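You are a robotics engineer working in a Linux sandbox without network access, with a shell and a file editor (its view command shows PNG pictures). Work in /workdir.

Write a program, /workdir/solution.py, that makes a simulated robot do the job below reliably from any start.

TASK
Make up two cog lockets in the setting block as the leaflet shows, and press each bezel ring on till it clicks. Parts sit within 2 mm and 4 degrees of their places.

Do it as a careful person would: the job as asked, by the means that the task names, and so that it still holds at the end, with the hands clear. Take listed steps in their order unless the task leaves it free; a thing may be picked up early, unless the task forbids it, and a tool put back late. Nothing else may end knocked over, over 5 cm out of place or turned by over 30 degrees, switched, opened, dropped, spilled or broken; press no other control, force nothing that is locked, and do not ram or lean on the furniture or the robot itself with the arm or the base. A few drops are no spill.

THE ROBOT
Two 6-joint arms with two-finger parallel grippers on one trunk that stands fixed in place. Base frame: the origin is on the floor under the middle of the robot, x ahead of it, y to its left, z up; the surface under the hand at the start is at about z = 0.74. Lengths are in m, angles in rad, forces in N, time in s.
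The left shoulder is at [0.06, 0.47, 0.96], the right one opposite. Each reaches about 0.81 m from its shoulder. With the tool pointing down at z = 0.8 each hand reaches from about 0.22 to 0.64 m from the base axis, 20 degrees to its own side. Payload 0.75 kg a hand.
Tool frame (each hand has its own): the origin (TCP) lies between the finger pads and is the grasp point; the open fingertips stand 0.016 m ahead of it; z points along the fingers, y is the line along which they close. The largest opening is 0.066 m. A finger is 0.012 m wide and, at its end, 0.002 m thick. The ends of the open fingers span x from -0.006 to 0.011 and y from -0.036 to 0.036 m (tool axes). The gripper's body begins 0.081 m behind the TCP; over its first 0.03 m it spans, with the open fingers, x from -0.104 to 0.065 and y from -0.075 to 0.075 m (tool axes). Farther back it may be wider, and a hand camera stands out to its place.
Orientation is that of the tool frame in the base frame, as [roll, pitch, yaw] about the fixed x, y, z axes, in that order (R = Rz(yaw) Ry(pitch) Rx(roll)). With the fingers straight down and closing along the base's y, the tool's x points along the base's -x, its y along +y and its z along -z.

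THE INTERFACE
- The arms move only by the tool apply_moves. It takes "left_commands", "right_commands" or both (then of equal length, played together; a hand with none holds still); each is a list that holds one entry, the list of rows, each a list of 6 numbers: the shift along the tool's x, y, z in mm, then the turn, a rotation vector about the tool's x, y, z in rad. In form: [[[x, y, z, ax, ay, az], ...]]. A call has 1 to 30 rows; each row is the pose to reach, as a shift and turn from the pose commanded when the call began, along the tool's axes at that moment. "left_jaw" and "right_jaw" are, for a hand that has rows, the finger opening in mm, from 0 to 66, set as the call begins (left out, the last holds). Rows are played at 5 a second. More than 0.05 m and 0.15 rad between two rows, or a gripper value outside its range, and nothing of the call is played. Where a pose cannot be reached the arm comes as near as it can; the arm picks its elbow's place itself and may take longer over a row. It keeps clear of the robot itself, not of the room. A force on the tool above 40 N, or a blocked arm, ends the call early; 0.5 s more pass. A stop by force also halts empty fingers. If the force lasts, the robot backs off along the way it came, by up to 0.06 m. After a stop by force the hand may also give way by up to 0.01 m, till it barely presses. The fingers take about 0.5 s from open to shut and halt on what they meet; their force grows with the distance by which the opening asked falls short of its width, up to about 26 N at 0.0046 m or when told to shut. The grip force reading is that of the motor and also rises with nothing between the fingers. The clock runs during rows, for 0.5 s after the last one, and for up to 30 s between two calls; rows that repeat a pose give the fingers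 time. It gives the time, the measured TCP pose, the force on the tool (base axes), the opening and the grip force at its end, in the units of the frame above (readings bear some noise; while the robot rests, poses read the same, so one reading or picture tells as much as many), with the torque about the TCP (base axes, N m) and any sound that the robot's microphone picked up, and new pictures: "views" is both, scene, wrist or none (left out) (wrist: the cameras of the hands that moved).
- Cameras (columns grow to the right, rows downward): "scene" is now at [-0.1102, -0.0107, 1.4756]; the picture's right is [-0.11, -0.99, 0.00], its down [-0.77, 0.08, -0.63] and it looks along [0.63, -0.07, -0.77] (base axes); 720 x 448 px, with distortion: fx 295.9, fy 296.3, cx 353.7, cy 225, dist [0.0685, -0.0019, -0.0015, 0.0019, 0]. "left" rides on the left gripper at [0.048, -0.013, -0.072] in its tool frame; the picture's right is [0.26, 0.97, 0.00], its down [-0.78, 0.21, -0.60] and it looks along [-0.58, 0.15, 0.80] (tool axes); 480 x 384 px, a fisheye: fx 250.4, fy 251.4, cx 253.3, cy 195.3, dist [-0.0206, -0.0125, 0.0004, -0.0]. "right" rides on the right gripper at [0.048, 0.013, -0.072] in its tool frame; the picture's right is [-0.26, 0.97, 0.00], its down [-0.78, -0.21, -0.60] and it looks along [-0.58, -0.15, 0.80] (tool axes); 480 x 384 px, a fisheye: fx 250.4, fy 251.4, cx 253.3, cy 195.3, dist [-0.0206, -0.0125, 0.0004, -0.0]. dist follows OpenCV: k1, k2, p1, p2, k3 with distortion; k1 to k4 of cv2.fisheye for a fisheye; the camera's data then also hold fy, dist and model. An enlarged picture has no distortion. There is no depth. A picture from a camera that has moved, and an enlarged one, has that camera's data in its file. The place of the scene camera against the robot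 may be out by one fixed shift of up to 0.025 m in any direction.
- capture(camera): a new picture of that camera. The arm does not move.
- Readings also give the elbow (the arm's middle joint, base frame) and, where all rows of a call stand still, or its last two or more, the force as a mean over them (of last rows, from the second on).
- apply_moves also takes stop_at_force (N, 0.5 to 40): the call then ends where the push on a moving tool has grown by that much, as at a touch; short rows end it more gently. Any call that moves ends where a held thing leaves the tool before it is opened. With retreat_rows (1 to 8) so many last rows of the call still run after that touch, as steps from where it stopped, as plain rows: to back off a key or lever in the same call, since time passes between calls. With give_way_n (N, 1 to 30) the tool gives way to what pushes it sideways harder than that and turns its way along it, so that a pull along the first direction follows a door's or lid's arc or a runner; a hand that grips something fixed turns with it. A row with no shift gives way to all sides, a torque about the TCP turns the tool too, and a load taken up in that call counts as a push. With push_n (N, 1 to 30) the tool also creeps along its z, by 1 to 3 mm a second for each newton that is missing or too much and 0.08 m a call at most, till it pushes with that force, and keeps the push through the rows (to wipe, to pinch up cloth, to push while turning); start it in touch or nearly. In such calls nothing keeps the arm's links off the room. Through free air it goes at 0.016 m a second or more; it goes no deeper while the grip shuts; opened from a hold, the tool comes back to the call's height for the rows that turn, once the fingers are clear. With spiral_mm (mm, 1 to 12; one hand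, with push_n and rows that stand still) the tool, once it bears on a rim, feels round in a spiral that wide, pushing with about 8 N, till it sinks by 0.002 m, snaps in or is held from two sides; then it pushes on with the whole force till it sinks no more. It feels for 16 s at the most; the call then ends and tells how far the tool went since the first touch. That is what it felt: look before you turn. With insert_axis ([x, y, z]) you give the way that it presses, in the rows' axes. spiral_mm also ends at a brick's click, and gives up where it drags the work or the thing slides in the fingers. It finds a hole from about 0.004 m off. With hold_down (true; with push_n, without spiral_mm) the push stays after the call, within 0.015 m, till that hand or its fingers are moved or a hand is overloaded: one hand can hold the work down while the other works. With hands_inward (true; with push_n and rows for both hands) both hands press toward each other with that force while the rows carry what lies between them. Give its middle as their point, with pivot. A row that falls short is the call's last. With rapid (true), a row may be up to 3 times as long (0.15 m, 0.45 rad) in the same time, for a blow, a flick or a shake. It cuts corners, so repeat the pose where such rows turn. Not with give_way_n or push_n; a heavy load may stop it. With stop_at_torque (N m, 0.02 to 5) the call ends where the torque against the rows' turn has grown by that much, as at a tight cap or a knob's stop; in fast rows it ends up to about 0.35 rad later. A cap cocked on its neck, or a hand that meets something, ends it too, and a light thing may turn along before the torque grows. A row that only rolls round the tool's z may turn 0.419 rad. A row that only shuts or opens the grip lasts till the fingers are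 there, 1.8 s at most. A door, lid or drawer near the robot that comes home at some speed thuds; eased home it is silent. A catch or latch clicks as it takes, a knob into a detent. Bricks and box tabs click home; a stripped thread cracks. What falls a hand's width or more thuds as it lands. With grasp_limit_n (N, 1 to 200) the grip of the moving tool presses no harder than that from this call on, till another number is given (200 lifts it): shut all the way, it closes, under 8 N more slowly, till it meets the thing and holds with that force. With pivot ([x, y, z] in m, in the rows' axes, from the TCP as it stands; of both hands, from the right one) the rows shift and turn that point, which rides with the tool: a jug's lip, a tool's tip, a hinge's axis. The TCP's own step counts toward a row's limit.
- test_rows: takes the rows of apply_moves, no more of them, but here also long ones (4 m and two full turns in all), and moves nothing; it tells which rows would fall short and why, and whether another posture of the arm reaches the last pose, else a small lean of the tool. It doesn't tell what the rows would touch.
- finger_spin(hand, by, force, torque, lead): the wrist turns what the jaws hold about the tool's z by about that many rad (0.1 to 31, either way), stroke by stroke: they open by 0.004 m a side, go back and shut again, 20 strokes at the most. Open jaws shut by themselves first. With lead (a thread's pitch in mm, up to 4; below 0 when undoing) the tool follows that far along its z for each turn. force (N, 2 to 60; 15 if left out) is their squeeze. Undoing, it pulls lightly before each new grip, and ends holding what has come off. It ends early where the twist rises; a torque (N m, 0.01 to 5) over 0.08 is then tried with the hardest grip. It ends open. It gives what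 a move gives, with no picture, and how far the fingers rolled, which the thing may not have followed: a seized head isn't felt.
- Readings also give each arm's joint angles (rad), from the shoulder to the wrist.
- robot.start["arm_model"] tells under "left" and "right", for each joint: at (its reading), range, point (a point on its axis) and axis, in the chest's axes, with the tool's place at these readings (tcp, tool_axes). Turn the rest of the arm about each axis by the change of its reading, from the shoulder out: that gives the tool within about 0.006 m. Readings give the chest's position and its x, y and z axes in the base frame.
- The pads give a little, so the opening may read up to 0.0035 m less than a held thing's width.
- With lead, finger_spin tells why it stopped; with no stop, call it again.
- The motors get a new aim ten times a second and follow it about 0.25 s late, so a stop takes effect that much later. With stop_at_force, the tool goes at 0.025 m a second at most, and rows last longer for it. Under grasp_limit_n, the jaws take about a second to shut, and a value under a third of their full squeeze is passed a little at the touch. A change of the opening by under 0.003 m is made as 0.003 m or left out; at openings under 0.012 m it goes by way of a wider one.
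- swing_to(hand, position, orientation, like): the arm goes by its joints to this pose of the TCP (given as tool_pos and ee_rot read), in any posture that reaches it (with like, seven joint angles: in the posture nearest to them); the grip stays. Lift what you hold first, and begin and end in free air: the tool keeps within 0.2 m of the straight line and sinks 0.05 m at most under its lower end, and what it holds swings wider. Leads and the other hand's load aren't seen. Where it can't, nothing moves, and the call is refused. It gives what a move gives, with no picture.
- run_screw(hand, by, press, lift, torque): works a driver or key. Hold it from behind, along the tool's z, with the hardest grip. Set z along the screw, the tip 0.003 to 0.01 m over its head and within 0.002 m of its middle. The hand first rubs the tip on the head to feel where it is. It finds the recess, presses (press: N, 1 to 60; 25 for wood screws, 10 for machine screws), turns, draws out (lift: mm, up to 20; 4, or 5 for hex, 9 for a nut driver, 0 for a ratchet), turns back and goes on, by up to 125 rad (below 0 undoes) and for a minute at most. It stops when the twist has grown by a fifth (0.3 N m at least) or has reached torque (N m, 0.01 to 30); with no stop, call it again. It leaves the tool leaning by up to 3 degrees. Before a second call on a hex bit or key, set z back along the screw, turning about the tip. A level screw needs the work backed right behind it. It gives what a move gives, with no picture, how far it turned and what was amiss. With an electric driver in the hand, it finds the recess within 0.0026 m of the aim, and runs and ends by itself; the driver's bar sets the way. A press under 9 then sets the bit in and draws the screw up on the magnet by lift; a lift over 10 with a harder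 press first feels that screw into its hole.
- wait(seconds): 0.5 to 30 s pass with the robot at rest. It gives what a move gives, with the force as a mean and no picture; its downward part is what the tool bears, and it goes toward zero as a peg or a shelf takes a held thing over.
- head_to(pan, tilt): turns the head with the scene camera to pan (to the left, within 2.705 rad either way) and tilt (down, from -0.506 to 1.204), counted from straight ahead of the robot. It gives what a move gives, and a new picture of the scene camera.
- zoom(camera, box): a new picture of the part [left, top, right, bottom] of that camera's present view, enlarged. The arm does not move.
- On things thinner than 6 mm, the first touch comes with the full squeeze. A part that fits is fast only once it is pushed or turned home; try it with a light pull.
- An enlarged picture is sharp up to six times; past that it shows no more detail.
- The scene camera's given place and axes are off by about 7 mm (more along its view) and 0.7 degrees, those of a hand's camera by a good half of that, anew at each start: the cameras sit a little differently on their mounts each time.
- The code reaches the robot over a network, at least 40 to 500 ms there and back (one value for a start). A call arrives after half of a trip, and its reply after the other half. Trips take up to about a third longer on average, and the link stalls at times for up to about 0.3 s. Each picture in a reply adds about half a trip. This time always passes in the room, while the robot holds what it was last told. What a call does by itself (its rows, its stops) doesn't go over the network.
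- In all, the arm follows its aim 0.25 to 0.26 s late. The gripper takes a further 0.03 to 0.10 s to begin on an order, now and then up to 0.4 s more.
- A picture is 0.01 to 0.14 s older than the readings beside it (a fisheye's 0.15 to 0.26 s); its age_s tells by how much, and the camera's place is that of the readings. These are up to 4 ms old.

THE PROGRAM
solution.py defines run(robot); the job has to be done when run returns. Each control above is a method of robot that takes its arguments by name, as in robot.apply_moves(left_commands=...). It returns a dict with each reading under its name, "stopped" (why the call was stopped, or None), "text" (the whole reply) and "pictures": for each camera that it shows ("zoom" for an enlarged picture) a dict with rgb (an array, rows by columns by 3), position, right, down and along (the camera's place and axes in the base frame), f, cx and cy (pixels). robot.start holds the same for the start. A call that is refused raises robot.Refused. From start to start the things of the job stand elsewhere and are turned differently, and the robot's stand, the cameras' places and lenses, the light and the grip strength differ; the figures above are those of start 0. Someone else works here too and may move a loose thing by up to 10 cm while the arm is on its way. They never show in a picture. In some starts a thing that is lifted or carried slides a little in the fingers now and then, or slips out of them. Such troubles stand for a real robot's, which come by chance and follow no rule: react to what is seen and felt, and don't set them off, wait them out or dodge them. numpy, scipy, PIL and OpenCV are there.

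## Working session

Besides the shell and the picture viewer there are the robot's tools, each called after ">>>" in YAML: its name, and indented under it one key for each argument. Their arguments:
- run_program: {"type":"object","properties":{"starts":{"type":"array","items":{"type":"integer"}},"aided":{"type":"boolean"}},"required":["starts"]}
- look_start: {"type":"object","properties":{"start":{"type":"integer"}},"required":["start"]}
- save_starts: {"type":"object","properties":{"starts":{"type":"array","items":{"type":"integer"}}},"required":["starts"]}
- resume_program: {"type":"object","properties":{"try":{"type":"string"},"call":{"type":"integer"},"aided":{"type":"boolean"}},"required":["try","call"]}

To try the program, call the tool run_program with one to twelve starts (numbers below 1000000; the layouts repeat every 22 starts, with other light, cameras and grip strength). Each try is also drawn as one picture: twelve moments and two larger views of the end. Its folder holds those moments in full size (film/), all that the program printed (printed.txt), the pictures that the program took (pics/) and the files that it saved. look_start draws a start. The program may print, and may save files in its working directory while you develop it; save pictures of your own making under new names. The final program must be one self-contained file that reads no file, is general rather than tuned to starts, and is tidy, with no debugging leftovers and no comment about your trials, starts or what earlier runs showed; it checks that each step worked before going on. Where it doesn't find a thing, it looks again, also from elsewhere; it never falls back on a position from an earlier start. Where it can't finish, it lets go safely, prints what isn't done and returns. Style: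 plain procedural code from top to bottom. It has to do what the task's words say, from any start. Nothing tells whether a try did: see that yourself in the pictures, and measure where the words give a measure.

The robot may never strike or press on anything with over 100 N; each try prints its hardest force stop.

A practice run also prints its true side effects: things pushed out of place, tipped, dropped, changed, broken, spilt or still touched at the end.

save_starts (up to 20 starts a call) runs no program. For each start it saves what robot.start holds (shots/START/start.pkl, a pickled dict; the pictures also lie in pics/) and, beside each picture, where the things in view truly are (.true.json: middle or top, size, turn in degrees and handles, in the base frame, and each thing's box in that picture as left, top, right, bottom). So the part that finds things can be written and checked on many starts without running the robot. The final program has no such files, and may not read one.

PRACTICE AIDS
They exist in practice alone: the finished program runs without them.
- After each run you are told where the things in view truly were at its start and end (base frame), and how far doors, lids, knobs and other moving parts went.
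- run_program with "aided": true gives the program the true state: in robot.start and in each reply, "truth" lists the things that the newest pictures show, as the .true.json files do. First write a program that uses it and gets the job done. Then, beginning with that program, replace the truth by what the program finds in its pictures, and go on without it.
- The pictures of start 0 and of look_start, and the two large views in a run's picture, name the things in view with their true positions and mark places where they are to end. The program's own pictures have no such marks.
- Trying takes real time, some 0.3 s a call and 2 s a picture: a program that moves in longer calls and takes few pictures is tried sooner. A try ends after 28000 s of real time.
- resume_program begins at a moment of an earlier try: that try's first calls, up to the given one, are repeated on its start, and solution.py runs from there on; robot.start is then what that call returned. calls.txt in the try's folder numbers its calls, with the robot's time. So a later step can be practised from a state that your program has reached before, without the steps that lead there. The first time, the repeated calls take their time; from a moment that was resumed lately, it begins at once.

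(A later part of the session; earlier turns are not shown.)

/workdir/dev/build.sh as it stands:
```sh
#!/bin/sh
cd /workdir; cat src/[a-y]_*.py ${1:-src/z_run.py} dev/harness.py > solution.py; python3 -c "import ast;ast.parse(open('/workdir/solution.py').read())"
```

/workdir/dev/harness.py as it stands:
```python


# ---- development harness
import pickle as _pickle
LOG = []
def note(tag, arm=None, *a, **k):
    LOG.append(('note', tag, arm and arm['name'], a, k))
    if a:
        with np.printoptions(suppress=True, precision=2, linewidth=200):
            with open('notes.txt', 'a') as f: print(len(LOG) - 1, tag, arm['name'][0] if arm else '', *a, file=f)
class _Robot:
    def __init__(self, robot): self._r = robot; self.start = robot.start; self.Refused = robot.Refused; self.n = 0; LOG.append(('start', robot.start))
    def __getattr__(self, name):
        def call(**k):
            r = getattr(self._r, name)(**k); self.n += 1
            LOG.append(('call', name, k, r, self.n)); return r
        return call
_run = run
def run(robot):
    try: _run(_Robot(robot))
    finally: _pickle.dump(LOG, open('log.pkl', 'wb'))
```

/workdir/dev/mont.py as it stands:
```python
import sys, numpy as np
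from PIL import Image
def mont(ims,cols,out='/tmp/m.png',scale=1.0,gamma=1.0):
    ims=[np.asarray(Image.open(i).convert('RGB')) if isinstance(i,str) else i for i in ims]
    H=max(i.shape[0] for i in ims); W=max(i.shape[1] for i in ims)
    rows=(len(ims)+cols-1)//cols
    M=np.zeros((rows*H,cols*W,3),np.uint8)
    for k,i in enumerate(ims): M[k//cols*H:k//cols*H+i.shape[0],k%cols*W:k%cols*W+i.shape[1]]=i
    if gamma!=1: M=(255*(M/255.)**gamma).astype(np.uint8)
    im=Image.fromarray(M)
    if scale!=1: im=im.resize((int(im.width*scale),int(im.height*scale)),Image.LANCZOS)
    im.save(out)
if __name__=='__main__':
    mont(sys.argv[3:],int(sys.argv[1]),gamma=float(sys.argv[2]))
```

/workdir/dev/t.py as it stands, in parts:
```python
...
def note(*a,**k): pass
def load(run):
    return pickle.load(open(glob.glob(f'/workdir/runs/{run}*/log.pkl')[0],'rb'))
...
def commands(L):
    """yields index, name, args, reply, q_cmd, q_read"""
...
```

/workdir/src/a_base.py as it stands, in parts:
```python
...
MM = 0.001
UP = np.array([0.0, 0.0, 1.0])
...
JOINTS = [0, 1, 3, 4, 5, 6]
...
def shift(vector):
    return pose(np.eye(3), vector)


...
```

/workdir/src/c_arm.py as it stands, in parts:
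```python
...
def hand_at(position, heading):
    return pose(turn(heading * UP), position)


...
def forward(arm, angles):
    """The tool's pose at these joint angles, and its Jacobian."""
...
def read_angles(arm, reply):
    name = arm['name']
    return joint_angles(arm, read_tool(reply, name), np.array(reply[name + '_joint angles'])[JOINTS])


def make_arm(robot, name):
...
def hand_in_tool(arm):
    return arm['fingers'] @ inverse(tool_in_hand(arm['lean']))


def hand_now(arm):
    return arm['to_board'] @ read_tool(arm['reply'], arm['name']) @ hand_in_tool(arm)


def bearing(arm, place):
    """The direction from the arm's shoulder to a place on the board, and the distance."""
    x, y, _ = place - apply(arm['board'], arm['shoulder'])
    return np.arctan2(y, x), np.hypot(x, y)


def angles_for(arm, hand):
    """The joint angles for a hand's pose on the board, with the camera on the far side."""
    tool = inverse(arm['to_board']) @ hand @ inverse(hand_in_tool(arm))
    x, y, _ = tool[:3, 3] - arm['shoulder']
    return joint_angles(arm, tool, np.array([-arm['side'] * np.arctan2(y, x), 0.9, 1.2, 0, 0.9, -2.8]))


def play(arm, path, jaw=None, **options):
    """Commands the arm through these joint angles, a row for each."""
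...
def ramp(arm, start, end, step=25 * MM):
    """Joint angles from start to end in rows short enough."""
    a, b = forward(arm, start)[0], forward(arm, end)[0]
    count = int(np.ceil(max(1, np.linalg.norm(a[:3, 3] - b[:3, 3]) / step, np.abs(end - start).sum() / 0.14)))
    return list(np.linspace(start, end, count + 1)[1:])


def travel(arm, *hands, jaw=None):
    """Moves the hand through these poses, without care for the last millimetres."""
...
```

>>> run_program:
  starts: [0]

```text
start 0: the program ran to its end; ended at 120 s after 79 calls; force stops 0; side effects: none; picture: runs/008_start0/film.png
truly, at the start (base frame, m): locket case middle [0.471, 0.045, 0.765], turned -90.0 degrees; finished brass disc middle [0.467, 0.125, 0.761], turned -90.0 degrees; copper cog middle [0.579, -0.035, 0.762], turned -90.0 degrees; domed lens middle [0.562, 0.045, 0.765], turned -90.0 degrees; locket case middle [0.471, -0.245, 0.765], turned -90.0 degrees; finished brass disc middle [0.467, -0.325, 0.761], turned -90.0 degrees; copper cog middle [0.579, -0.165, 0.762], turned -90.0 degrees; domed lens middle [0.562, -0.245, 0.765], turned -90.0 degrees; bezel ring middle [0.562, 0.128, 0.764], turned -90.0 degrees; bezel ring middle [0.562, -0.328, 0.764], turned -90.0 degrees; setting block middle [0.482, -0.1, 0.762], turned -90.0 degrees; blue job board middle [0.517, -0.1, 0.752], turned -90.0 degrees; locket leaflet middle [0.768, -0.165, 0.873], turned -95.0 degrees
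truly, at the end (base frame, m): locket case middle [0.471, 0.045, 0.765], turned -90.0 degrees; finished brass disc middle [0.467, 0.125, 0.761], turned -90.0 degrees; copper cog middle [0.579, -0.035, 0.762], turned -90.0 degrees; domed lens middle [0.562, 0.045, 0.765], turned -90.0 degrees; locket case middle [0.471, -0.245, 0.765], turned -90.0 degrees; finished brass disc middle [0.467, -0.325, 0.761], turned -90.0 degrees; copper cog middle [0.579, -0.165, 0.762], turned -90.0 degrees; domed lens middle [0.562, -0.245, 0.765], turned -90.0 degrees; bezel ring middle [0.562, 0.128, 0.764], turned -90.0 degrees; bezel ring middle [0.562, -0.328, 0.764], turned -90.0 degrees; setting block middle [0.482, -0.1, 0.762], turned -90.0 degrees; blue job board middle [0.517, -0.1, 0.752], turned -90.0 degrees; locket leaflet middle [0.768, -0.165, 0.873], turned -95.0 degrees
time_s: 119.0
left_tool_pos: [0.3326, 0.1184, 1.0138]
left_ee_rot: [3.126, -0.012, 3.136]
left_contact_force: [-1.5, 0.5, -0.1]
left_mean force: [0.19, -0.11, -0.05]
left_moment: [-0.01, 0.03, -0.03]
left_grip_width: 0.0661
left_gripper_force: 0.0
left_joint angles: [0.911, 0.314, 0.0, 1.302, 0.0, 1.546, 0.906]
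left_elbow: [0.152, 0.3521, 1.2269]
right_tool_pos: [0.4776, -0.1465, 0.8427]
right_ee_rot: [-3.14, -0.509, 0.454]
right_contact_force: [1.5, 1.6, 2.8]
right_mean force: [1.8, 1.55, 3.39]
right_moment: [-0.09, 0.09, 0.04]
right_grip_width: 0.0661
right_gripper_force: 0.0
right_joint angles: [0.705, 0.487, 0.0, 1.728, -0.284, 0.445, -2.663]
right_elbow: [0.2071, -0.3451, 1.1969]
right joints allow a turn about the tool's z of: [5.585, -0.349]
chest position: [0.0, 0.0001, 0.96]
chest axes: [[1.0, 0.0, 0.0], [0.0, 1.0, 0.0], [0.0, 0.0, 1.0]]
head pan, tilt: [-0.11, 0.885]
```

```bash
cd /workdir; cut -c1-150 runs/008_start0/notes.txt
```

```text
6 rest r 14.6 [-2.06 -1.93  0.35] [ 0.51 -6.55  8.68 -2.86  2.83  1.52] [-5.0, -5.2, 2.4]
8 rest r 17.2 [-1.76 -1.63  0.45] [ 0.59 -5.65  6.64 -2.27  3.95  0.92] [-4.5, -5.1, 2.1]
10 rest r 19.9 [-1.66 -1.4   0.65] [ 0.   -6.03  6.88  1.4   2.14 -2.91] [-3.2, -2.9, 2.1]
12 tiny0.02 r 20.8 [-1.56 -1.3   0.65] [ 0.03 -5.62  6.23  1.51  2.38 -3.02] [-3.3, -4.0, 1.8]
14 tiny0.02 r 21.6 [-1.56 -1.2   0.65] [ 0.2  -5.41  5.93  1.39  2.5  -2.77] [-3.2, -4.0, 2.3]
16 tiny0.02 r 22.5 [-1.46 -1.1   0.65] [ 0.23 -5.01  5.28  1.5   2.74 -2.88] [-2.0, -3.5, 3.4]
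18 tiny0.02 r 23.4 [-1.46 -1.1   0.65] [ 0.23 -5.05  5.27  1.53  2.79 -2.91] [-3.5, -3.5, 1.8]
20 tiny0.02 r 24.3 [-1.36 -1.    0.75] [ 0.26 -4.92  4.53  1.85  3.38 -3.25] [-3.3, -3.6, 1.6]
22 tiny0.02 r 25.1 [-1.36 -0.9   0.75] [ 0.43 -4.79  4.22  1.79  3.6  -3.06] [-3.7, -4.0, 2.1]
24    still r 26.0 [-1.26 -0.9   0.75] [ 0.28 -4.59  3.86  2.03  3.72 -3.42] [-2.6, -3.4, 2.2]
26 tiny0.2 r 26.9 [-1.06 -0.7   0.75] [ 0.34 -3.46  2.65  2.02  3.8  -3.38] [-5.7, -3.0, 1.9]
28 tiny0.2 r 27.8 [-0.96 -0.6   0.75] [ 0.36 -2.7   2.11  1.86  3.6  -3.19] [-4.6, -2.7, 1.1]
30 tiny0.2 r 28.6 [-0.96 -0.5   0.85] [ 0.54 -2.33  1.86  1.62  3.52 -2.8 ] [-4.5, -3.5, 1.9]
32 tiny0.2 r 29.5 [-0.83 -0.49  0.87] [ 0.59 -3.03  3.1  -0.85  1.25 -0.46] [-4.4, -3.5, 1.8]
34 tiny0.2 r 30.4 [-0.85 -0.51  0.85] [ 0.82 -2.8   1.04  0.16  5.27  0.35] [-5.2, -4.3, 1.0]
36 tiny0.2 r 31.3 [-0.75 -0.41  0.85] [ 0.84 -2.83  0.25  0.61  6.06 -0.12] [-4.4, -4.3, 1.2]
38    still r 32.1 [-0.75 -0.31  0.85] [ 1.02 -2.66 -0.05  0.51  6.23  0.1 ] [-4.1, -4.2, 1.9]
40 tiny1.0 r 33.0 [-0.65 -0.31  0.85] [ 0.87 -0.48  0.19 -0.74  3.87  1.39] [-4.3, -4.2, 0.7]
42 tiny1.0 r 33.9 [-0.85 -0.31  0.85] [ 1.15  1.09  1.53 -2.58  1.11  5.4 ] [-2.8, -1.7, -0.7]
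44 tiny1.0 r 34.8 [-1.07 -0.5   0.65] [ 0.67  2.88  2.91 -1.43 -1.48  5.22] [-2.5, -0.5, 0.1]
46 tiny1.0 r 35.6 [-1.07 -0.5   0.65] [0.67 0.91 2.29 0.03 1.01 3.59] [-2.3, -1.2, -1.1]
48 tiny1.0 r 36.5 [-0.97 -0.5   0.75] [ 0.53 -1.06  1.26  1.89  3.86  1.42] [-1.5, -0.5, 0.7]
50 tiny1.0 r 37.4 [-0.77 -0.2   0.85] [ 0.75 -2.33 -1.04  3.72  7.34 -0.46] [-4.0, -2.0, 1.2]
52    still r 38.2 [-0.75 -0.21  0.85] [ 1.39 -2.43 -0.47 -0.6   6.69  4.04] [-3.2, -1.5, 1.3]
54 fast r 39.8 [-0.09  0.86  3.5 ] [ 1.61 -6.56 -1.46  1.46  5.03 -7.01] [-2.0, -2.1, 2.3]
56    still r 40.6 [0.01 0.86 3.4 ] [ 1.46 -6.17 -1.76  1.55  4.9  -7.21] [-2.4, -2.0, 3.9]
58 fast r 42.1 [-0.12  0.55  3.48] [  0.65  -6.63  -2.15   5.95   7.09 -11.1 ] [-2.3, -2.8, 3.8]
60    still r 43.0 [-0.02  0.55  3.48] [  0.5   -6.43  -2.5    6.18   7.21 -11.46] [-2.0, -3.1, 2.4]
62 fast r 44.5 [-0.12  0.46  4.28] [  0.26  -8.43  -2.24   8.35   8.61 -14.71] [-2.3, -2.5, 3.0]
64    still r 45.3 [-0.12  0.35  3.48] [  0.3   -6.97  -1.53   6.14   6.75 -11.55] [-2.9, -3.6, 1.7]
66 fast r 46.8 [0.1  0.65 4.39] [ 0.84 -8.02 -2.99  5.01  8.61 -9.48] [-1.7, -1.8, 1.8]
68    still r 47.7 [0.2  0.75 4.29] [ 0.87 -7.45 -3.59  5.    8.65 -9.46] [-1.1, -2.3, 4.0]
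70 fast r 49.2 [0.74 1.   5.32] [  0.12  -9.3   -2.81   5.59   5.2  -11.64] [-0.1, -0.8, 4.7]
72    still r 50.1 [0.63 0.78 4.11] [ 0.35 -7.09 -2.21  2.39  3.96 -8.22] [-1.7, -2.0, 3.4]
74 fast r 51.5 [1.03 1.58 3.51] [ 0.94 -3.82 -5.6   2.86  3.99 -9.02] [-2.0, -0.7, 3.2]
76    still r 52.4 [1.03 1.58 3.41] [ 0.94 -3.62 -5.54  2.71  3.74 -8.86] [-0.6, 0.1, 3.2]
78 fast r 53.9 [0.78 1.06 2.48] [ -0.03  -2.08  -6.17   7.3    6.23 -13.73] [-2.6, -3.2, 2.7]
80    still r 54.8 [1.   1.27 2.6 ] [  0.22  -2.05  -5.84   4.79   4.15 -11.21] [-1.2, -1.4, 2.1]
82 slow r 57.3 [1.32 1.17 3.9 ] [ -0.09  -4.36  -6.68   4.86   6.44 -11.04] [-1.1, -2.0, 3.5]
84 slow r 59.7 [1.21 0.96 3.8 ] [ -0.39  -4.45  -6.51   6.13   7.19 -12.44] [-1.2, -2.6, 2.7]
86 slow r 62.2 [1.42 1.17 3.5 ] [ -0.24  -3.38  -6.79   4.51   5.57 -10.75] [-1.1, -2.1, 2.8]
88 slow r 64.7 [1.42 1.17 4.2 ] [ -0.24  -4.75  -7.24   5.53   7.31 -11.89] [-1.5, -0.6, 3.5]
90 slow r 67.2 [1.42 1.17 4.3 ] [ -0.24  -4.95  -7.3    5.67   7.56 -12.05] [-1.5, -2.2, 3.3]
92 slow r 69.7 [1.01 0.96 4.7 ] [ -0.09  -6.61  -6.36   6.96   9.19 -13.16] [-2.0, -2.5, 3.3]
94 slow r 72.2 [1.54 1.19 4.52] [-0.3  -5.68 -6.01  3.85  5.11 -6.9 ] [-0.1, -1.2, 2.3]
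96 hold r 74.7 [1.72 1.98 3.6 ] [  0.5   -1.68 -10.27   5.77   7.22 -12.32] [-0.8, -0.9, 2.9]
98 hold r 77.2 [1.42 1.36 4.8 ] [  0.33  -5.52  -8.35   5.05   9.46 -10.31] [-1.2, -1.1, 2.2]
100 hold r 79.7 [1.64 1.49 5.12] [ 0.17 -6.12 -7.72  4.16  7.38 -8.77] [-0.1, -0.5, 2.9]
102 hold r 82.2 [1.62 1.07 3.8 ] [ -0.72  -3.74  -7.4    5.52   6.39 -12.19] [-1.3, -1.7, 3.0]
104 hold r 84.7 [1.72 1.17 5.  ] [ -0.69  -5.71  -8.83   7.39   9.67 -14.26] [-0.2, -2.1, 3.5]
106 hold r 87.2 [1.72 1.17 4.5 ] [ -0.69  -4.74  -8.51   6.67   8.42 -13.46] [-1.6, -1.7, 2.4]
108 hold r 89.6 [1.39 0.96 4.19] [ -0.79  -4.58  -8.35   8.63   9.88 -15.27] [-2.0, -2.7, 2.9]
110 saf r 91.7 [2.04 1.79 5.02] [  0.1   -4.61 -10.02   4.67   8.12  -9.38] [0.4, 0.0, 3.9]
112 saf r 93.8 [2.08 1.92 6.14] [  0.14  -7.47  -8.22   4.11   6.04 -10.72] [1.8, 0.3, 3.4]
114 saf r 95.9 [2.04 1.3  4.92] [ -1.31  -5.41  -8.14   7.87   6.26 -13.36] [-1.2, -0.3, 4.1]
116 saf r 98.0 [2.04 1.1  4.82] [ -1.66  -5.56  -7.47   7.92   5.67 -13.65] [-0.8, -1.3, 3.8]
118 saf r 100.0 [1.83 1.41 4.52] [ -1.05  -4.93  -7.36   7.9    4.87 -13.88] [-0.2, -1.2, 3.1]
120 saf r 102.1 [2.04 1.2  4.92] [ -1.48  -5.58  -7.84   7.97   6.09 -13.59] [0.0, -0.2, 2.6]
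122 saf r 104.2 [1.72 1.06 3.8 ] [ -0.65  -3.48  -7.87   4.58   6.82 -10.44] [-1.4, -1.3, 3.2]
125 two r 106.2 [2.04 1.29 4.92] [ -0.86  -5.29  -8.38   5.45   6.91 -10.81] [1.2, -0.2, 3.6]
128 two r 108.1 [2.38 1.84 5.65] [ -0.91  -6.47  -7.53   5.59   2.76 -12.77] [2.0, 2.0, 3.4]
131 two r 110.0 [2.5  1.4  5.85] [-0.37 -6.93 -7.53 -1.1   4.76 -2.84] [1.6, 0.9, 4.2]
134 two r 112.0 [2.29 1.16 5.43] [ 0.25 -6.13 -8.13 -3.66  7.38  3.51] [1.4, 0.8, 3.8]
137 two r 114.0 [2.3  1.61 5.65] [-0.04 -6.7  -7.12 -0.34  3.88 -0.54] [2.8, 0.7, 4.1]
140 two r 116.0 [1.84 1.59 4.62] [ 0.04 -4.57 -8.42  3.88  6.53 -6.78] [0.7, 0.2, 4.0]
143 two r 117.9 [1.98 1.79 5.83] [ 0.88 -6.75 -8.68  0.32  7.74 -3.14] [1.6, 0.8, 3.8]
145 push r 119.0 [1.97 1.64 3.34] [-0.78 -2.86 -4.87  2.96 -2.35 -7.79] [1.5, 1.6, 2.8]
147    still r 119.8 [1.87 1.54 3.04] [-0.8  -2.64 -4.02  2.36 -3.39 -7.14] [2.7, 0.6, 2.6]
```

```bash
cd /workdir; cat > dev/x2.py <<'EOF'
def run(robot):
    for name, at in (('right', (0, -0.09, 0.11)), ('left', (0, 0.05, 0.11))):
        arm = make_arm(robot, name)
        arm['board'] = arm['to_board'] = shift([-0.482, 0.1, -0.74])
        place = np.array([-0.1, 0.25 * arm['side'], 0.2])
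        P = hand_at(place, bearing(arm, place)[0] + 0.25 * arm['side'])
        travel(arm, P)
        arm['lean'] = 0.5
        H = hand_at(np.array(at), bearing(arm, np.array(at))[0] + 0.25 * arm['side'])
        travel(arm, H)
        q = arm['command'].copy(); step = np.array([1.5, 2.5, 3, 2.5, 2.5, 2.5]) / 1000
        for k in [3, 6, 7, 8] + list(range(7, -9, -1)) + list(range(-7, 9)):
            play(arm, [q + k * step]); note('step', arm, k)
        travel(arm, shift(0.05 * UP) @ P)
EOF
dev/build.sh dev/x2.py
```

```text
(no output)
```

>>> run_program:
  starts: [1,2,4]

```text
start 1: the program ran to its end; ended at 123 s after 82 calls; force stops 0; side effects: none; picture: runs/009_start1/film.png
truly, at the start (base frame, m): locket case middle [0.471, 0.045, 0.765], turned -90.0 degrees; finished brass disc middle [0.467, 0.125, 0.761], turned -90.0 degrees; copper cog middle [0.579, -0.035, 0.762], turned -90.0 degrees; locket case middle [0.471, -0.245, 0.765], turned -90.0 degrees; finished brass disc middle [0.467, -0.325, 0.761], turned -90.0 degrees; copper cog middle [0.579, -0.165, 0.762], turned -90.0 degrees; domed lens middle [0.562, -0.245, 0.765], turned -90.0 degrees; bezel ring middle [0.562, 0.128, 0.764], turned -90.0 degrees; bezel ring middle [0.562, -0.328, 0.764], turned -90.0 degrees; setting block middle [0.482, -0.1, 0.762], turned -90.0 degrees; blue job board middle [0.517, -0.1, 0.752], turned -90.0 degrees
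truly, at the end (base frame, m): locket case middle [0.471, 0.045, 0.765], turned -90.0 degrees; finished brass disc middle [0.467, 0.125, 0.761], turned -90.0 degrees; copper cog middle [0.579, -0.035, 0.762], turned -90.0 degrees; domed lens middle [0.562, 0.045, 0.765], turned -90.0 degrees; locket case middle [0.471, -0.245, 0.765], turned -90.0 degrees; finished brass disc middle [0.467, -0.325, 0.761], turned -90.0 degrees; copper cog middle [0.579, -0.165, 0.762], turned -90.0 degrees; domed lens middle [0.562, -0.245, 0.765], turned -90.0 degrees; bezel ring middle [0.562, 0.128, 0.764], turned -90.0 degrees; bezel ring middle [0.562, -0.328, 0.764], turned -90.0 degrees; setting block middle [0.482, -0.1, 0.762], turned -90.0 degrees; blue job board middle [0.517, -0.1, 0.752], turned -90.0 degrees; pendant box middle [0.372, -0.71, 0.749], turned -86.0 degrees; wax tin middle [0.462, -0.71, 0.748], turned -90.0 degrees

start 2: the program ran to its end; ended at 110 s after 82 calls; force stops 0; side effects: none; picture: runs/009_start2/film.png
truly, at the start (base frame, m): locket case middle [0.471, 0.045, 0.765], turned -90.0 degrees; finished brass disc middle [0.467, 0.125, 0.761], turned -90.0 degrees; copper cog middle [0.579, -0.035, 0.762], turned -90.0 degrees; locket case middle [0.471, -0.245, 0.765], turned -90.0 degrees; finished brass disc middle [0.467, -0.325, 0.761], turned -90.0 degrees; copper cog middle [0.579, -0.165, 0.762], turned -90.0 degrees; domed lens middle [0.562, -0.245, 0.765], turned -90.0 degrees; bezel ring middle [0.562, 0.128, 0.764], turned -90.0 degrees; bezel ring middle [0.562, -0.328, 0.764], turned -90.0 degrees; setting block middle [0.482, -0.1, 0.762], turned -90.0 degrees; blue job board middle [0.517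, -0.1, 0.752], turned -90.0 degrees
truly, at the end (base frame, m): locket case middle [0.471, 0.045, 0.765], turned -90.0 degrees; finished brass disc middle [0.467, 0.125, 0.761], turned -90.0 degrees; copper cog middle [0.579, -0.035, 0.762], turned -90.0 degrees; domed lens middle [0.562, 0.045, 0.765], turned -90.0 degrees; locket case middle [0.471, -0.245, 0.765], turned -90.0 degrees; finished brass disc middle [0.467, -0.325, 0.761], turned -90.0 degrees; copper cog middle [0.579, -0.165, 0.762], turned -90.0 degrees; domed lens middle [0.562, -0.245, 0.765], turned -90.0 degrees; bezel ring middle [0.562, 0.128, 0.764], turned -90.0 degrees; bezel ring middle [0.562, -0.328, 0.764], turned -90.0 degrees; setting block middle [0.482, -0.1, 0.762], turned -90.0 degrees; blue job board middle [0.517, -0.1, 0.752], turned -90.0 degrees; pendant box middle [0.372, -0.71, 0.749], turned -86.0 degrees; wax tin middle [0.462, -0.71, 0.748], turned -90.0 degrees

start 4: the program ran to its end; ended at 103 s after 82 calls; force stops 0; side effects: none; picture: runs/009_start4/film.png
truly, at the start (base frame, m): locket case middle [0.471, 0.045, 0.765], turned -90.0 degrees; finished brass disc middle [0.467, 0.125, 0.761], turned -90.0 degrees; copper cog middle [0.579, -0.035, 0.762], turned -90.0 degrees; domed lens middle [0.562, 0.045, 0.765], turned -90.0 degrees; locket case middle [0.471, -0.245, 0.765], turned -90.0 degrees; finished brass disc middle [0.467, -0.325, 0.761], turned -90.0 degrees; copper cog middle [0.579, -0.165, 0.762], turned -90.0 degrees; domed lens middle [0.562, -0.245, 0.765], turned -90.0 degrees; bezel ring middle [0.562, 0.128, 0.764], turned -90.0 degrees; bezel ring middle [0.562, -0.328, 0.764], turned -90.0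 degrees; setting block middle [0.482, -0.1, 0.762], turned -90.0 degrees; blue job board middle [0.517, -0.1, 0.752], turned -90.0 degrees
truly, at the end (base frame, m): locket case middle [0.471, 0.045, 0.765], turned -90.0 degrees; finished brass disc middle [0.467, 0.125, 0.761], turned -90.0 degrees; copper cog middle [0.579, -0.035, 0.762], turned -90.0 degrees; domed lens middle [0.562, 0.045, 0.765], turned -90.0 degrees; locket case middle [0.471, -0.245, 0.765], turned -90.0 degrees; finished brass disc middle [0.467, -0.325, 0.761], turned -90.0 degrees; copper cog middle [0.579, -0.165, 0.762], turned -90.0 degrees; domed lens middle [0.562, -0.245, 0.765], turned -90.0 degrees; bezel ring middle [0.562, 0.128, 0.764], turned -90.0 degrees; bezel ring middle [0.562, -0.328, 0.764], turned -90.0 degrees; setting block middle [0.482, -0.1, 0.762], turned -90.0 degrees; blue job board middle [0.517, -0.1, 0.752], turned -90.0 degrees; pendant box middle [0.372, -0.71, 0.749], turned -86.0 degrees
```

```bash
cd /workdir/dev; python3 -c "import matplotlib; print(matplotlib.__version__)"; cat > t4.py <<'EOF'
from t import *
ims=[]
for st in (1,2,4):
    L=load(f'009_start{st}')
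    for h in ('right','left'):
        D=[(qc,q,forward(arm,q)[1].T@np.r_[r[n+'_contact_force'],r[n+'_moment']],np.array(r[n+'_joint angles'])[JOINTS]) for i,n,a,r,qc,q,arm in commands(L) if n==h and i+1<len(L) and L[i+1][1]=='step']
        C,Q,T,Q2=[np.array(x) for x in zip(*D)]; c0=C[11]
        for j in range(6):
            im=np.full((260,300,3),255,np.uint8); im[130]=200; im[:,150]=200
            for k in range(-20,21,10): im[130+k*5,::3]=150; im[::3,150+k*5]=150
            for Y,col in (((Q[:,j]-c0[j])*5000,(255,0,0)),((Q2[:,j]-c0[j])*5000,(255,180,180)),(T[:,j]*(30 if j<3 else 200),(0,0,255))):
                cv2.polylines(im,[np.int32(np.c_[150+(C[:,j]-c0[j])*5000,130-Y])],False,col,1,cv2.LINE_AA)
            cv2.putText(im,f'{st}{h[0]} j{j}',(5,15),0,.5,(0,0,0)); ims.append(im)
mont(ims,6)
EOF
python3 t4.py
```

```text
Traceback (most recent call last):
  File "<string>", line 1, in <module>
    import matplotlib; print(matplotlib.__version__)
    ^^^^^^^^^^^^^^^^^
ModuleNotFoundError: No module named 'matplotlib'
```

View /tmp/m.png

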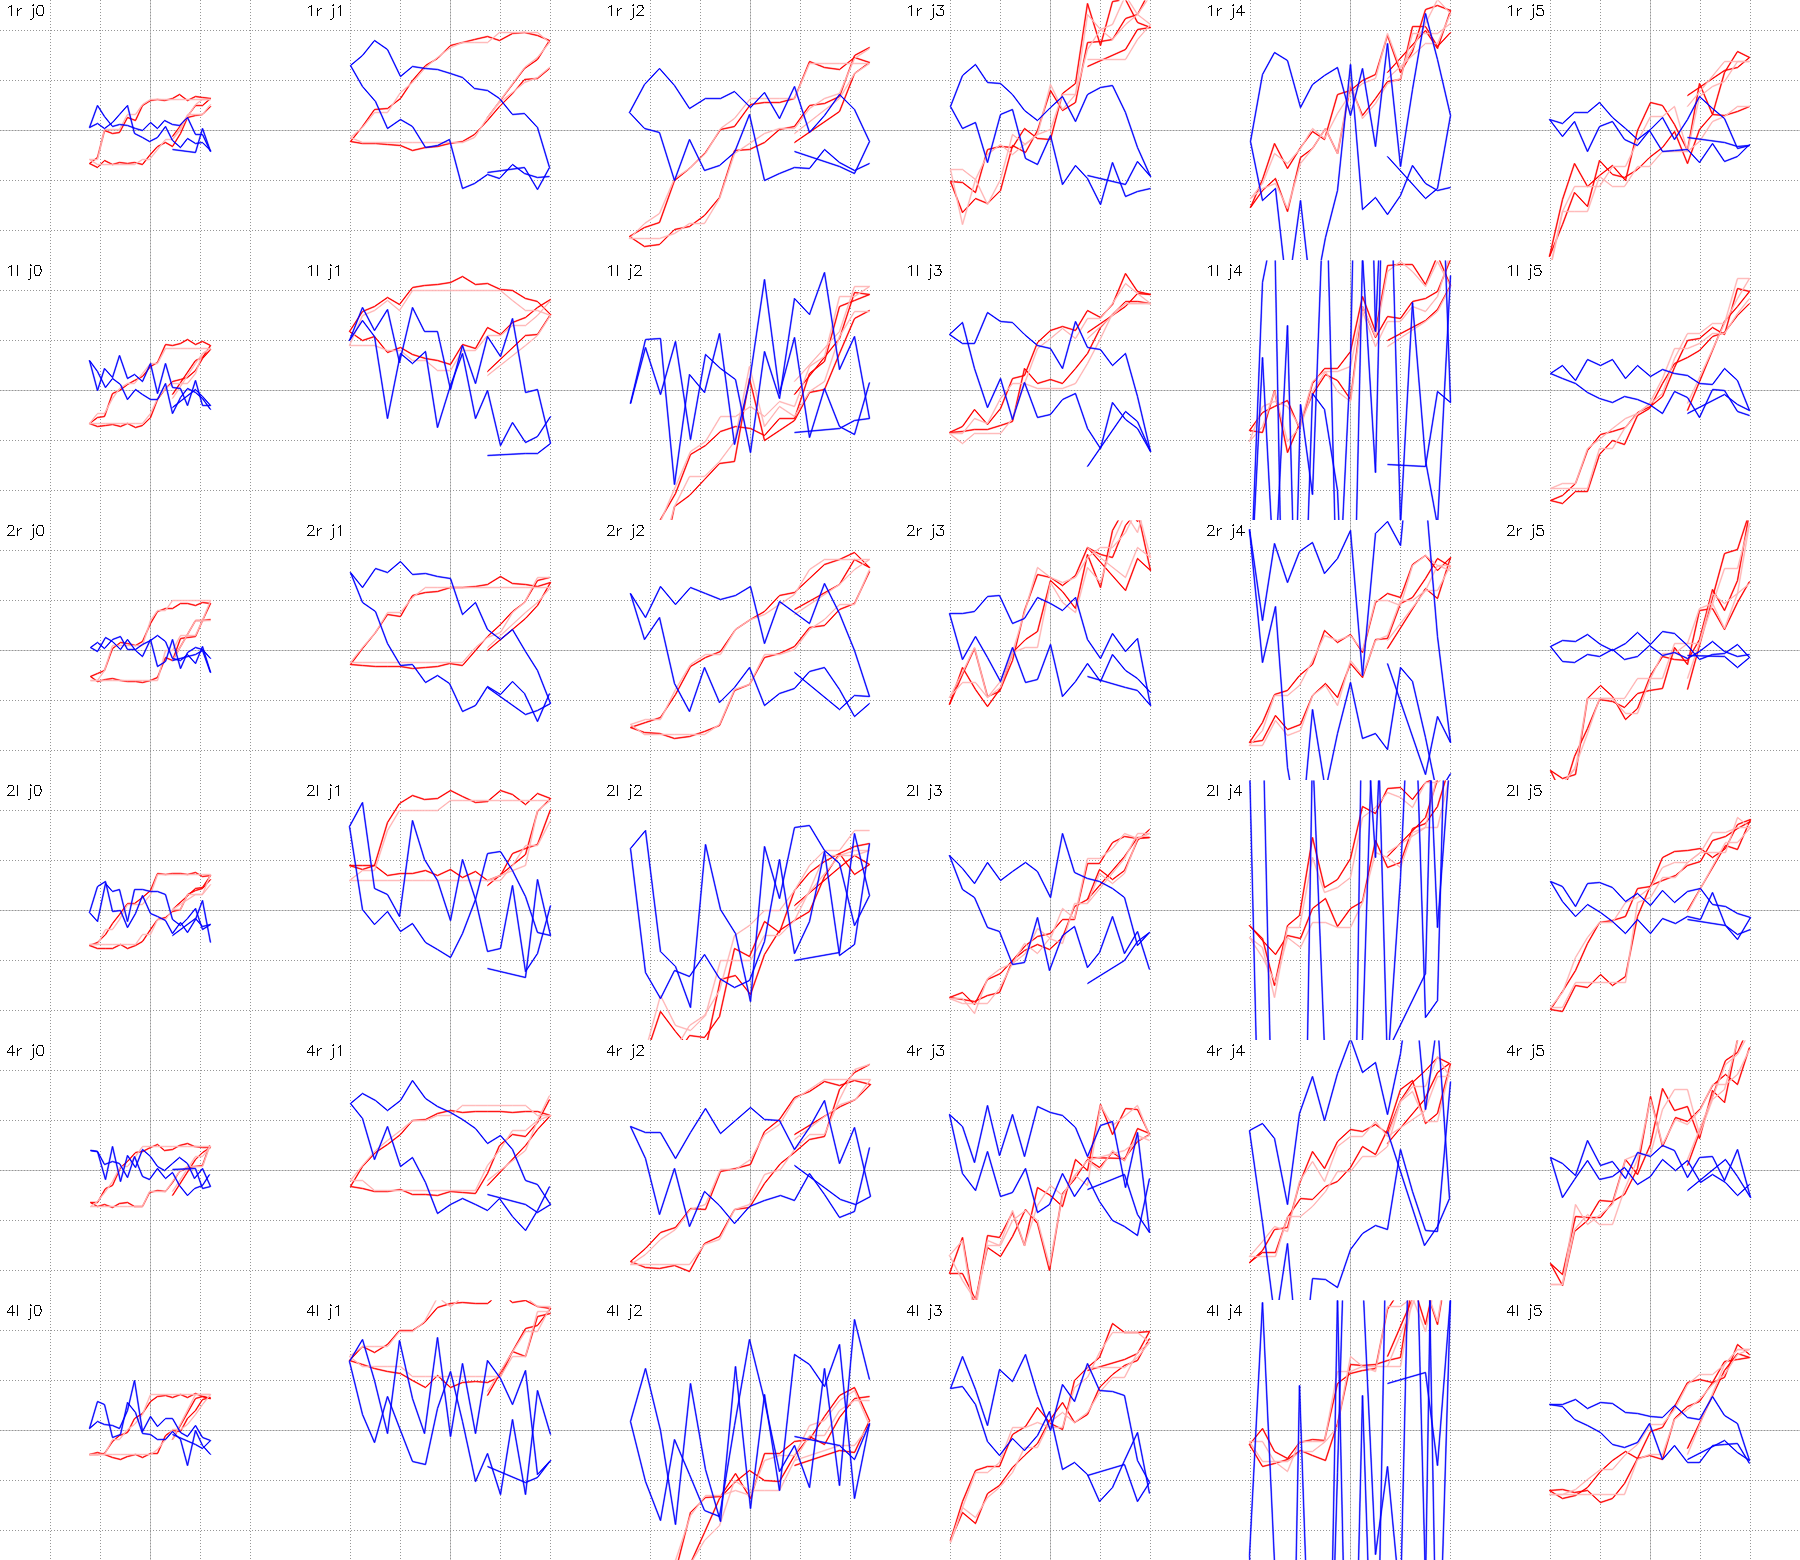

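```bash
cd /workdir; cat > dev/x2.py <<'EOF'
HALF = np.array([3.5, 9, 3, 1, 1, 1]) / 1000
def inch(arm, hand, within=0.3 * MM, row=0.6 * MM):
    last = np.zeros(6)
    for k in range(12):
        now = read_angles(arm, arm['reply'])
        goal = angles_for(arm, hand)
        tool, J = forward(arm, now)
        lever = tool[:3, :3] @ hand_in_tool(arm)[:3, 3]
        Jp = J[:3] + np.cross(J[3:].T, lever).T
        error = arm['to_board'][:3, :3].T @ (hand[:3, 3] - hand_now(arm)[:3, 3])
        want = goal - now
        if np.abs(J[3:] @ want).max() < 0.015:
            want[3:] = 0
            want[:3] = np.linalg.solve(Jp[:, :3], error)
        offset = arm['command'] - now
        centre = np.where(last != 0, offset - last * HALF, np.clip(arm['lag'], offset - HALF, offset + HALF))
        arm['lag'] = centre
        note('   it', arm, -error / MM, want * 1000, centre * 1000)
        if np.hypot(*error[:2]) < within and abs(error[2]) < 2 * within: break
        last = np.sign(want) * (np.abs(want) * np.linalg.norm(Jp, axis=0) > 0.12 * MM)
        command = np.where(last != 0, now + want + centre + last * HALF, arm['command'])
        play(arm, ramp(arm, arm['command'], command, row))
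    return k

def run(robot):
    rng = np.random.default_rng(0)
    for name, at in (('right', (0, -0.09, 0.11)), ('left', (0, 0.05, 0.11))):
        arm = make_arm(robot, name)
        arm['board'] = arm['to_board'] = shift([-0.482, 0.1, -0.74])
        place = np.array([-0.1, 0.25 * arm['side'], 0.2])
        P = hand_at(place, bearing(arm, place)[0] + 0.25 * arm['side'])
        travel(arm, P)
        arm['lean'] = 0.5
        H = hand_at(np.array(at), bearing(arm, np.array(at))[0] + 0.25 * arm['side'])
        travel(arm, H)
        for k in range(7):
            G = shift(np.r_[rng.normal(0, 1.3, 2), -1.0 * k] * MM) @ H; t = arm['reply']['time_s']
            n = inch(arm, G); t = arm['reply']['time_s'] - t
            play(arm, [arm['command']])
            note('inch', arm, n, round(t, 1), (hand_now(arm)[:3, 3] - G[:3, 3]) / MM)
        if name == 'right':
            q = read_angles(arm, arm['reply']) + arm['lag']; play(arm, ramp(arm, arm['command'], q, 0.5 * MM))
            for step in (0.2, 0.6, 1.2, 2.5):
                out = []
                for k in range(8):
                    play(arm, [q + (k % 2 - 0.5) * step / 500 * np.array([0, 1, 0, 0, 0, 0])]); out.append(hand_now(arm)[:3, 3] / MM)
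                note('noise', arm, step, np.std(np.diff(out, axis=0), axis=0))
        travel(arm, shift(0.05 * UP) @ P)
EOF
dev/build.sh dev/x2.py
```

```text
(no output)
```

>>> run_program:
  starts: [1,2]

```text
start 1: the program ran to its end; ended at 509 s after 182 calls; force stops 0; side effects: none; picture: runs/010_start1/film.png
truly, at the start (base frame, m): locket case middle [0.471, 0.045, 0.765], turned -90.0 degrees; finished brass disc middle [0.467, 0.125, 0.761], turned -90.0 degrees; copper cog middle [0.579, -0.035, 0.762], turned -90.0 degrees; locket case middle [0.471, -0.245, 0.765], turned -90.0 degrees; finished brass disc middle [0.467, -0.325, 0.761], turned -90.0 degrees; copper cog middle [0.579, -0.165, 0.762], turned -90.0 degrees; domed lens middle [0.562, -0.245, 0.765], turned -90.0 degrees; bezel ring middle [0.562, 0.128, 0.764], turned -90.0 degrees; bezel ring middle [0.562, -0.328, 0.764], turned -90.0 degrees; setting block middle [0.482, -0.1, 0.762], turned -90.0 degrees; blue job board middle [0.517, -0.1, 0.752], turned -90.0 degrees
truly, at the end (base frame, m): locket case middle [0.471, 0.045, 0.765], turned -90.0 degrees; finished brass disc middle [0.467, 0.125, 0.761], turned -90.0 degrees; copper cog middle [0.579, -0.035, 0.762], turned -90.0 degrees; domed lens middle [0.562, 0.045, 0.765], turned -90.0 degrees; locket case middle [0.471, -0.245, 0.765], turned -90.0 degrees; finished brass disc middle [0.467, -0.325, 0.761], turned -90.0 degrees; copper cog middle [0.579, -0.165, 0.762], turned -90.0 degrees; domed lens middle [0.562, -0.245, 0.765], turned -90.0 degrees; bezel ring middle [0.562, 0.128, 0.764], turned -90.0 degrees; bezel ring middle [0.562, -0.328, 0.764], turned -90.0 degrees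; setting block middle [0.482, -0.1, 0.762], turned -90.0 degrees; blue job board middle [0.517, -0.1, 0.752], turned -90.0 degrees; pendant box middle [0.372, -0.71, 0.749], turned -86.0 degrees; wax tin middle [0.462, -0.71, 0.748], turned -90.0 degrees

start 2: the program ran to its end; ended at 548 s after 206 calls; force stops 0; side effects: none; picture: runs/010_start2/film.png
truly, at the start (base frame, m): locket case middle [0.471, 0.045, 0.765], turned -90.0 degrees; finished brass disc middle [0.467, 0.125, 0.761], turned -90.0 degrees; copper cog middle [0.579, -0.035, 0.762], turned -90.0 degrees; locket case middle [0.471, -0.245, 0.765], turned -90.0 degrees; finished brass disc middle [0.467, -0.325, 0.761], turned -90.0 degrees; copper cog middle [0.579, -0.165, 0.762], turned -90.0 degrees; domed lens middle [0.562, -0.245, 0.765], turned -90.0 degrees; bezel ring middle [0.562, 0.128, 0.764], turned -90.0 degrees; bezel ring middle [0.562, -0.328, 0.764], turned -90.0 degrees; setting block middle [0.482, -0.1, 0.762], turned -90.0 degrees; blue job board middle [0.517, -0.1, 0.752], turned -90.0 degrees
truly, at the end (base frame, m): locket case middle [0.471, 0.045, 0.765], turned -90.0 degrees; finished brass disc middle [0.467, 0.125, 0.761], turned -90.0 degrees; copper cog middle [0.579, -0.035, 0.762], turned -90.0 degrees; domed lens middle [0.562, 0.045, 0.765], turned -90.0 degrees; locket case middle [0.471, -0.245, 0.765], turned -90.0 degrees; finished brass disc middle [0.467, -0.325, 0.761], turned -90.0 degrees; copper cog middle [0.579, -0.165, 0.762], turned -90.0 degrees; domed lens middle [0.562, -0.245, 0.765], turned -90.0 degrees; bezel ring middle [0.562, 0.128, 0.764], turned -90.0 degrees; bezel ring middle [0.562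, -0.328, 0.764], turned -90.0 degrees; setting block middle [0.482, -0.1, 0.762], turned -90.0 degrees; blue job board middle [0.517, -0.1, 0.752], turned -90.0 degrees; pendant box middle [0.372, -0.71, 0.749], turned -86.0 degrees; wax tin middle [0.462, -0.71, 0.748], turned -90.0 degrees
```

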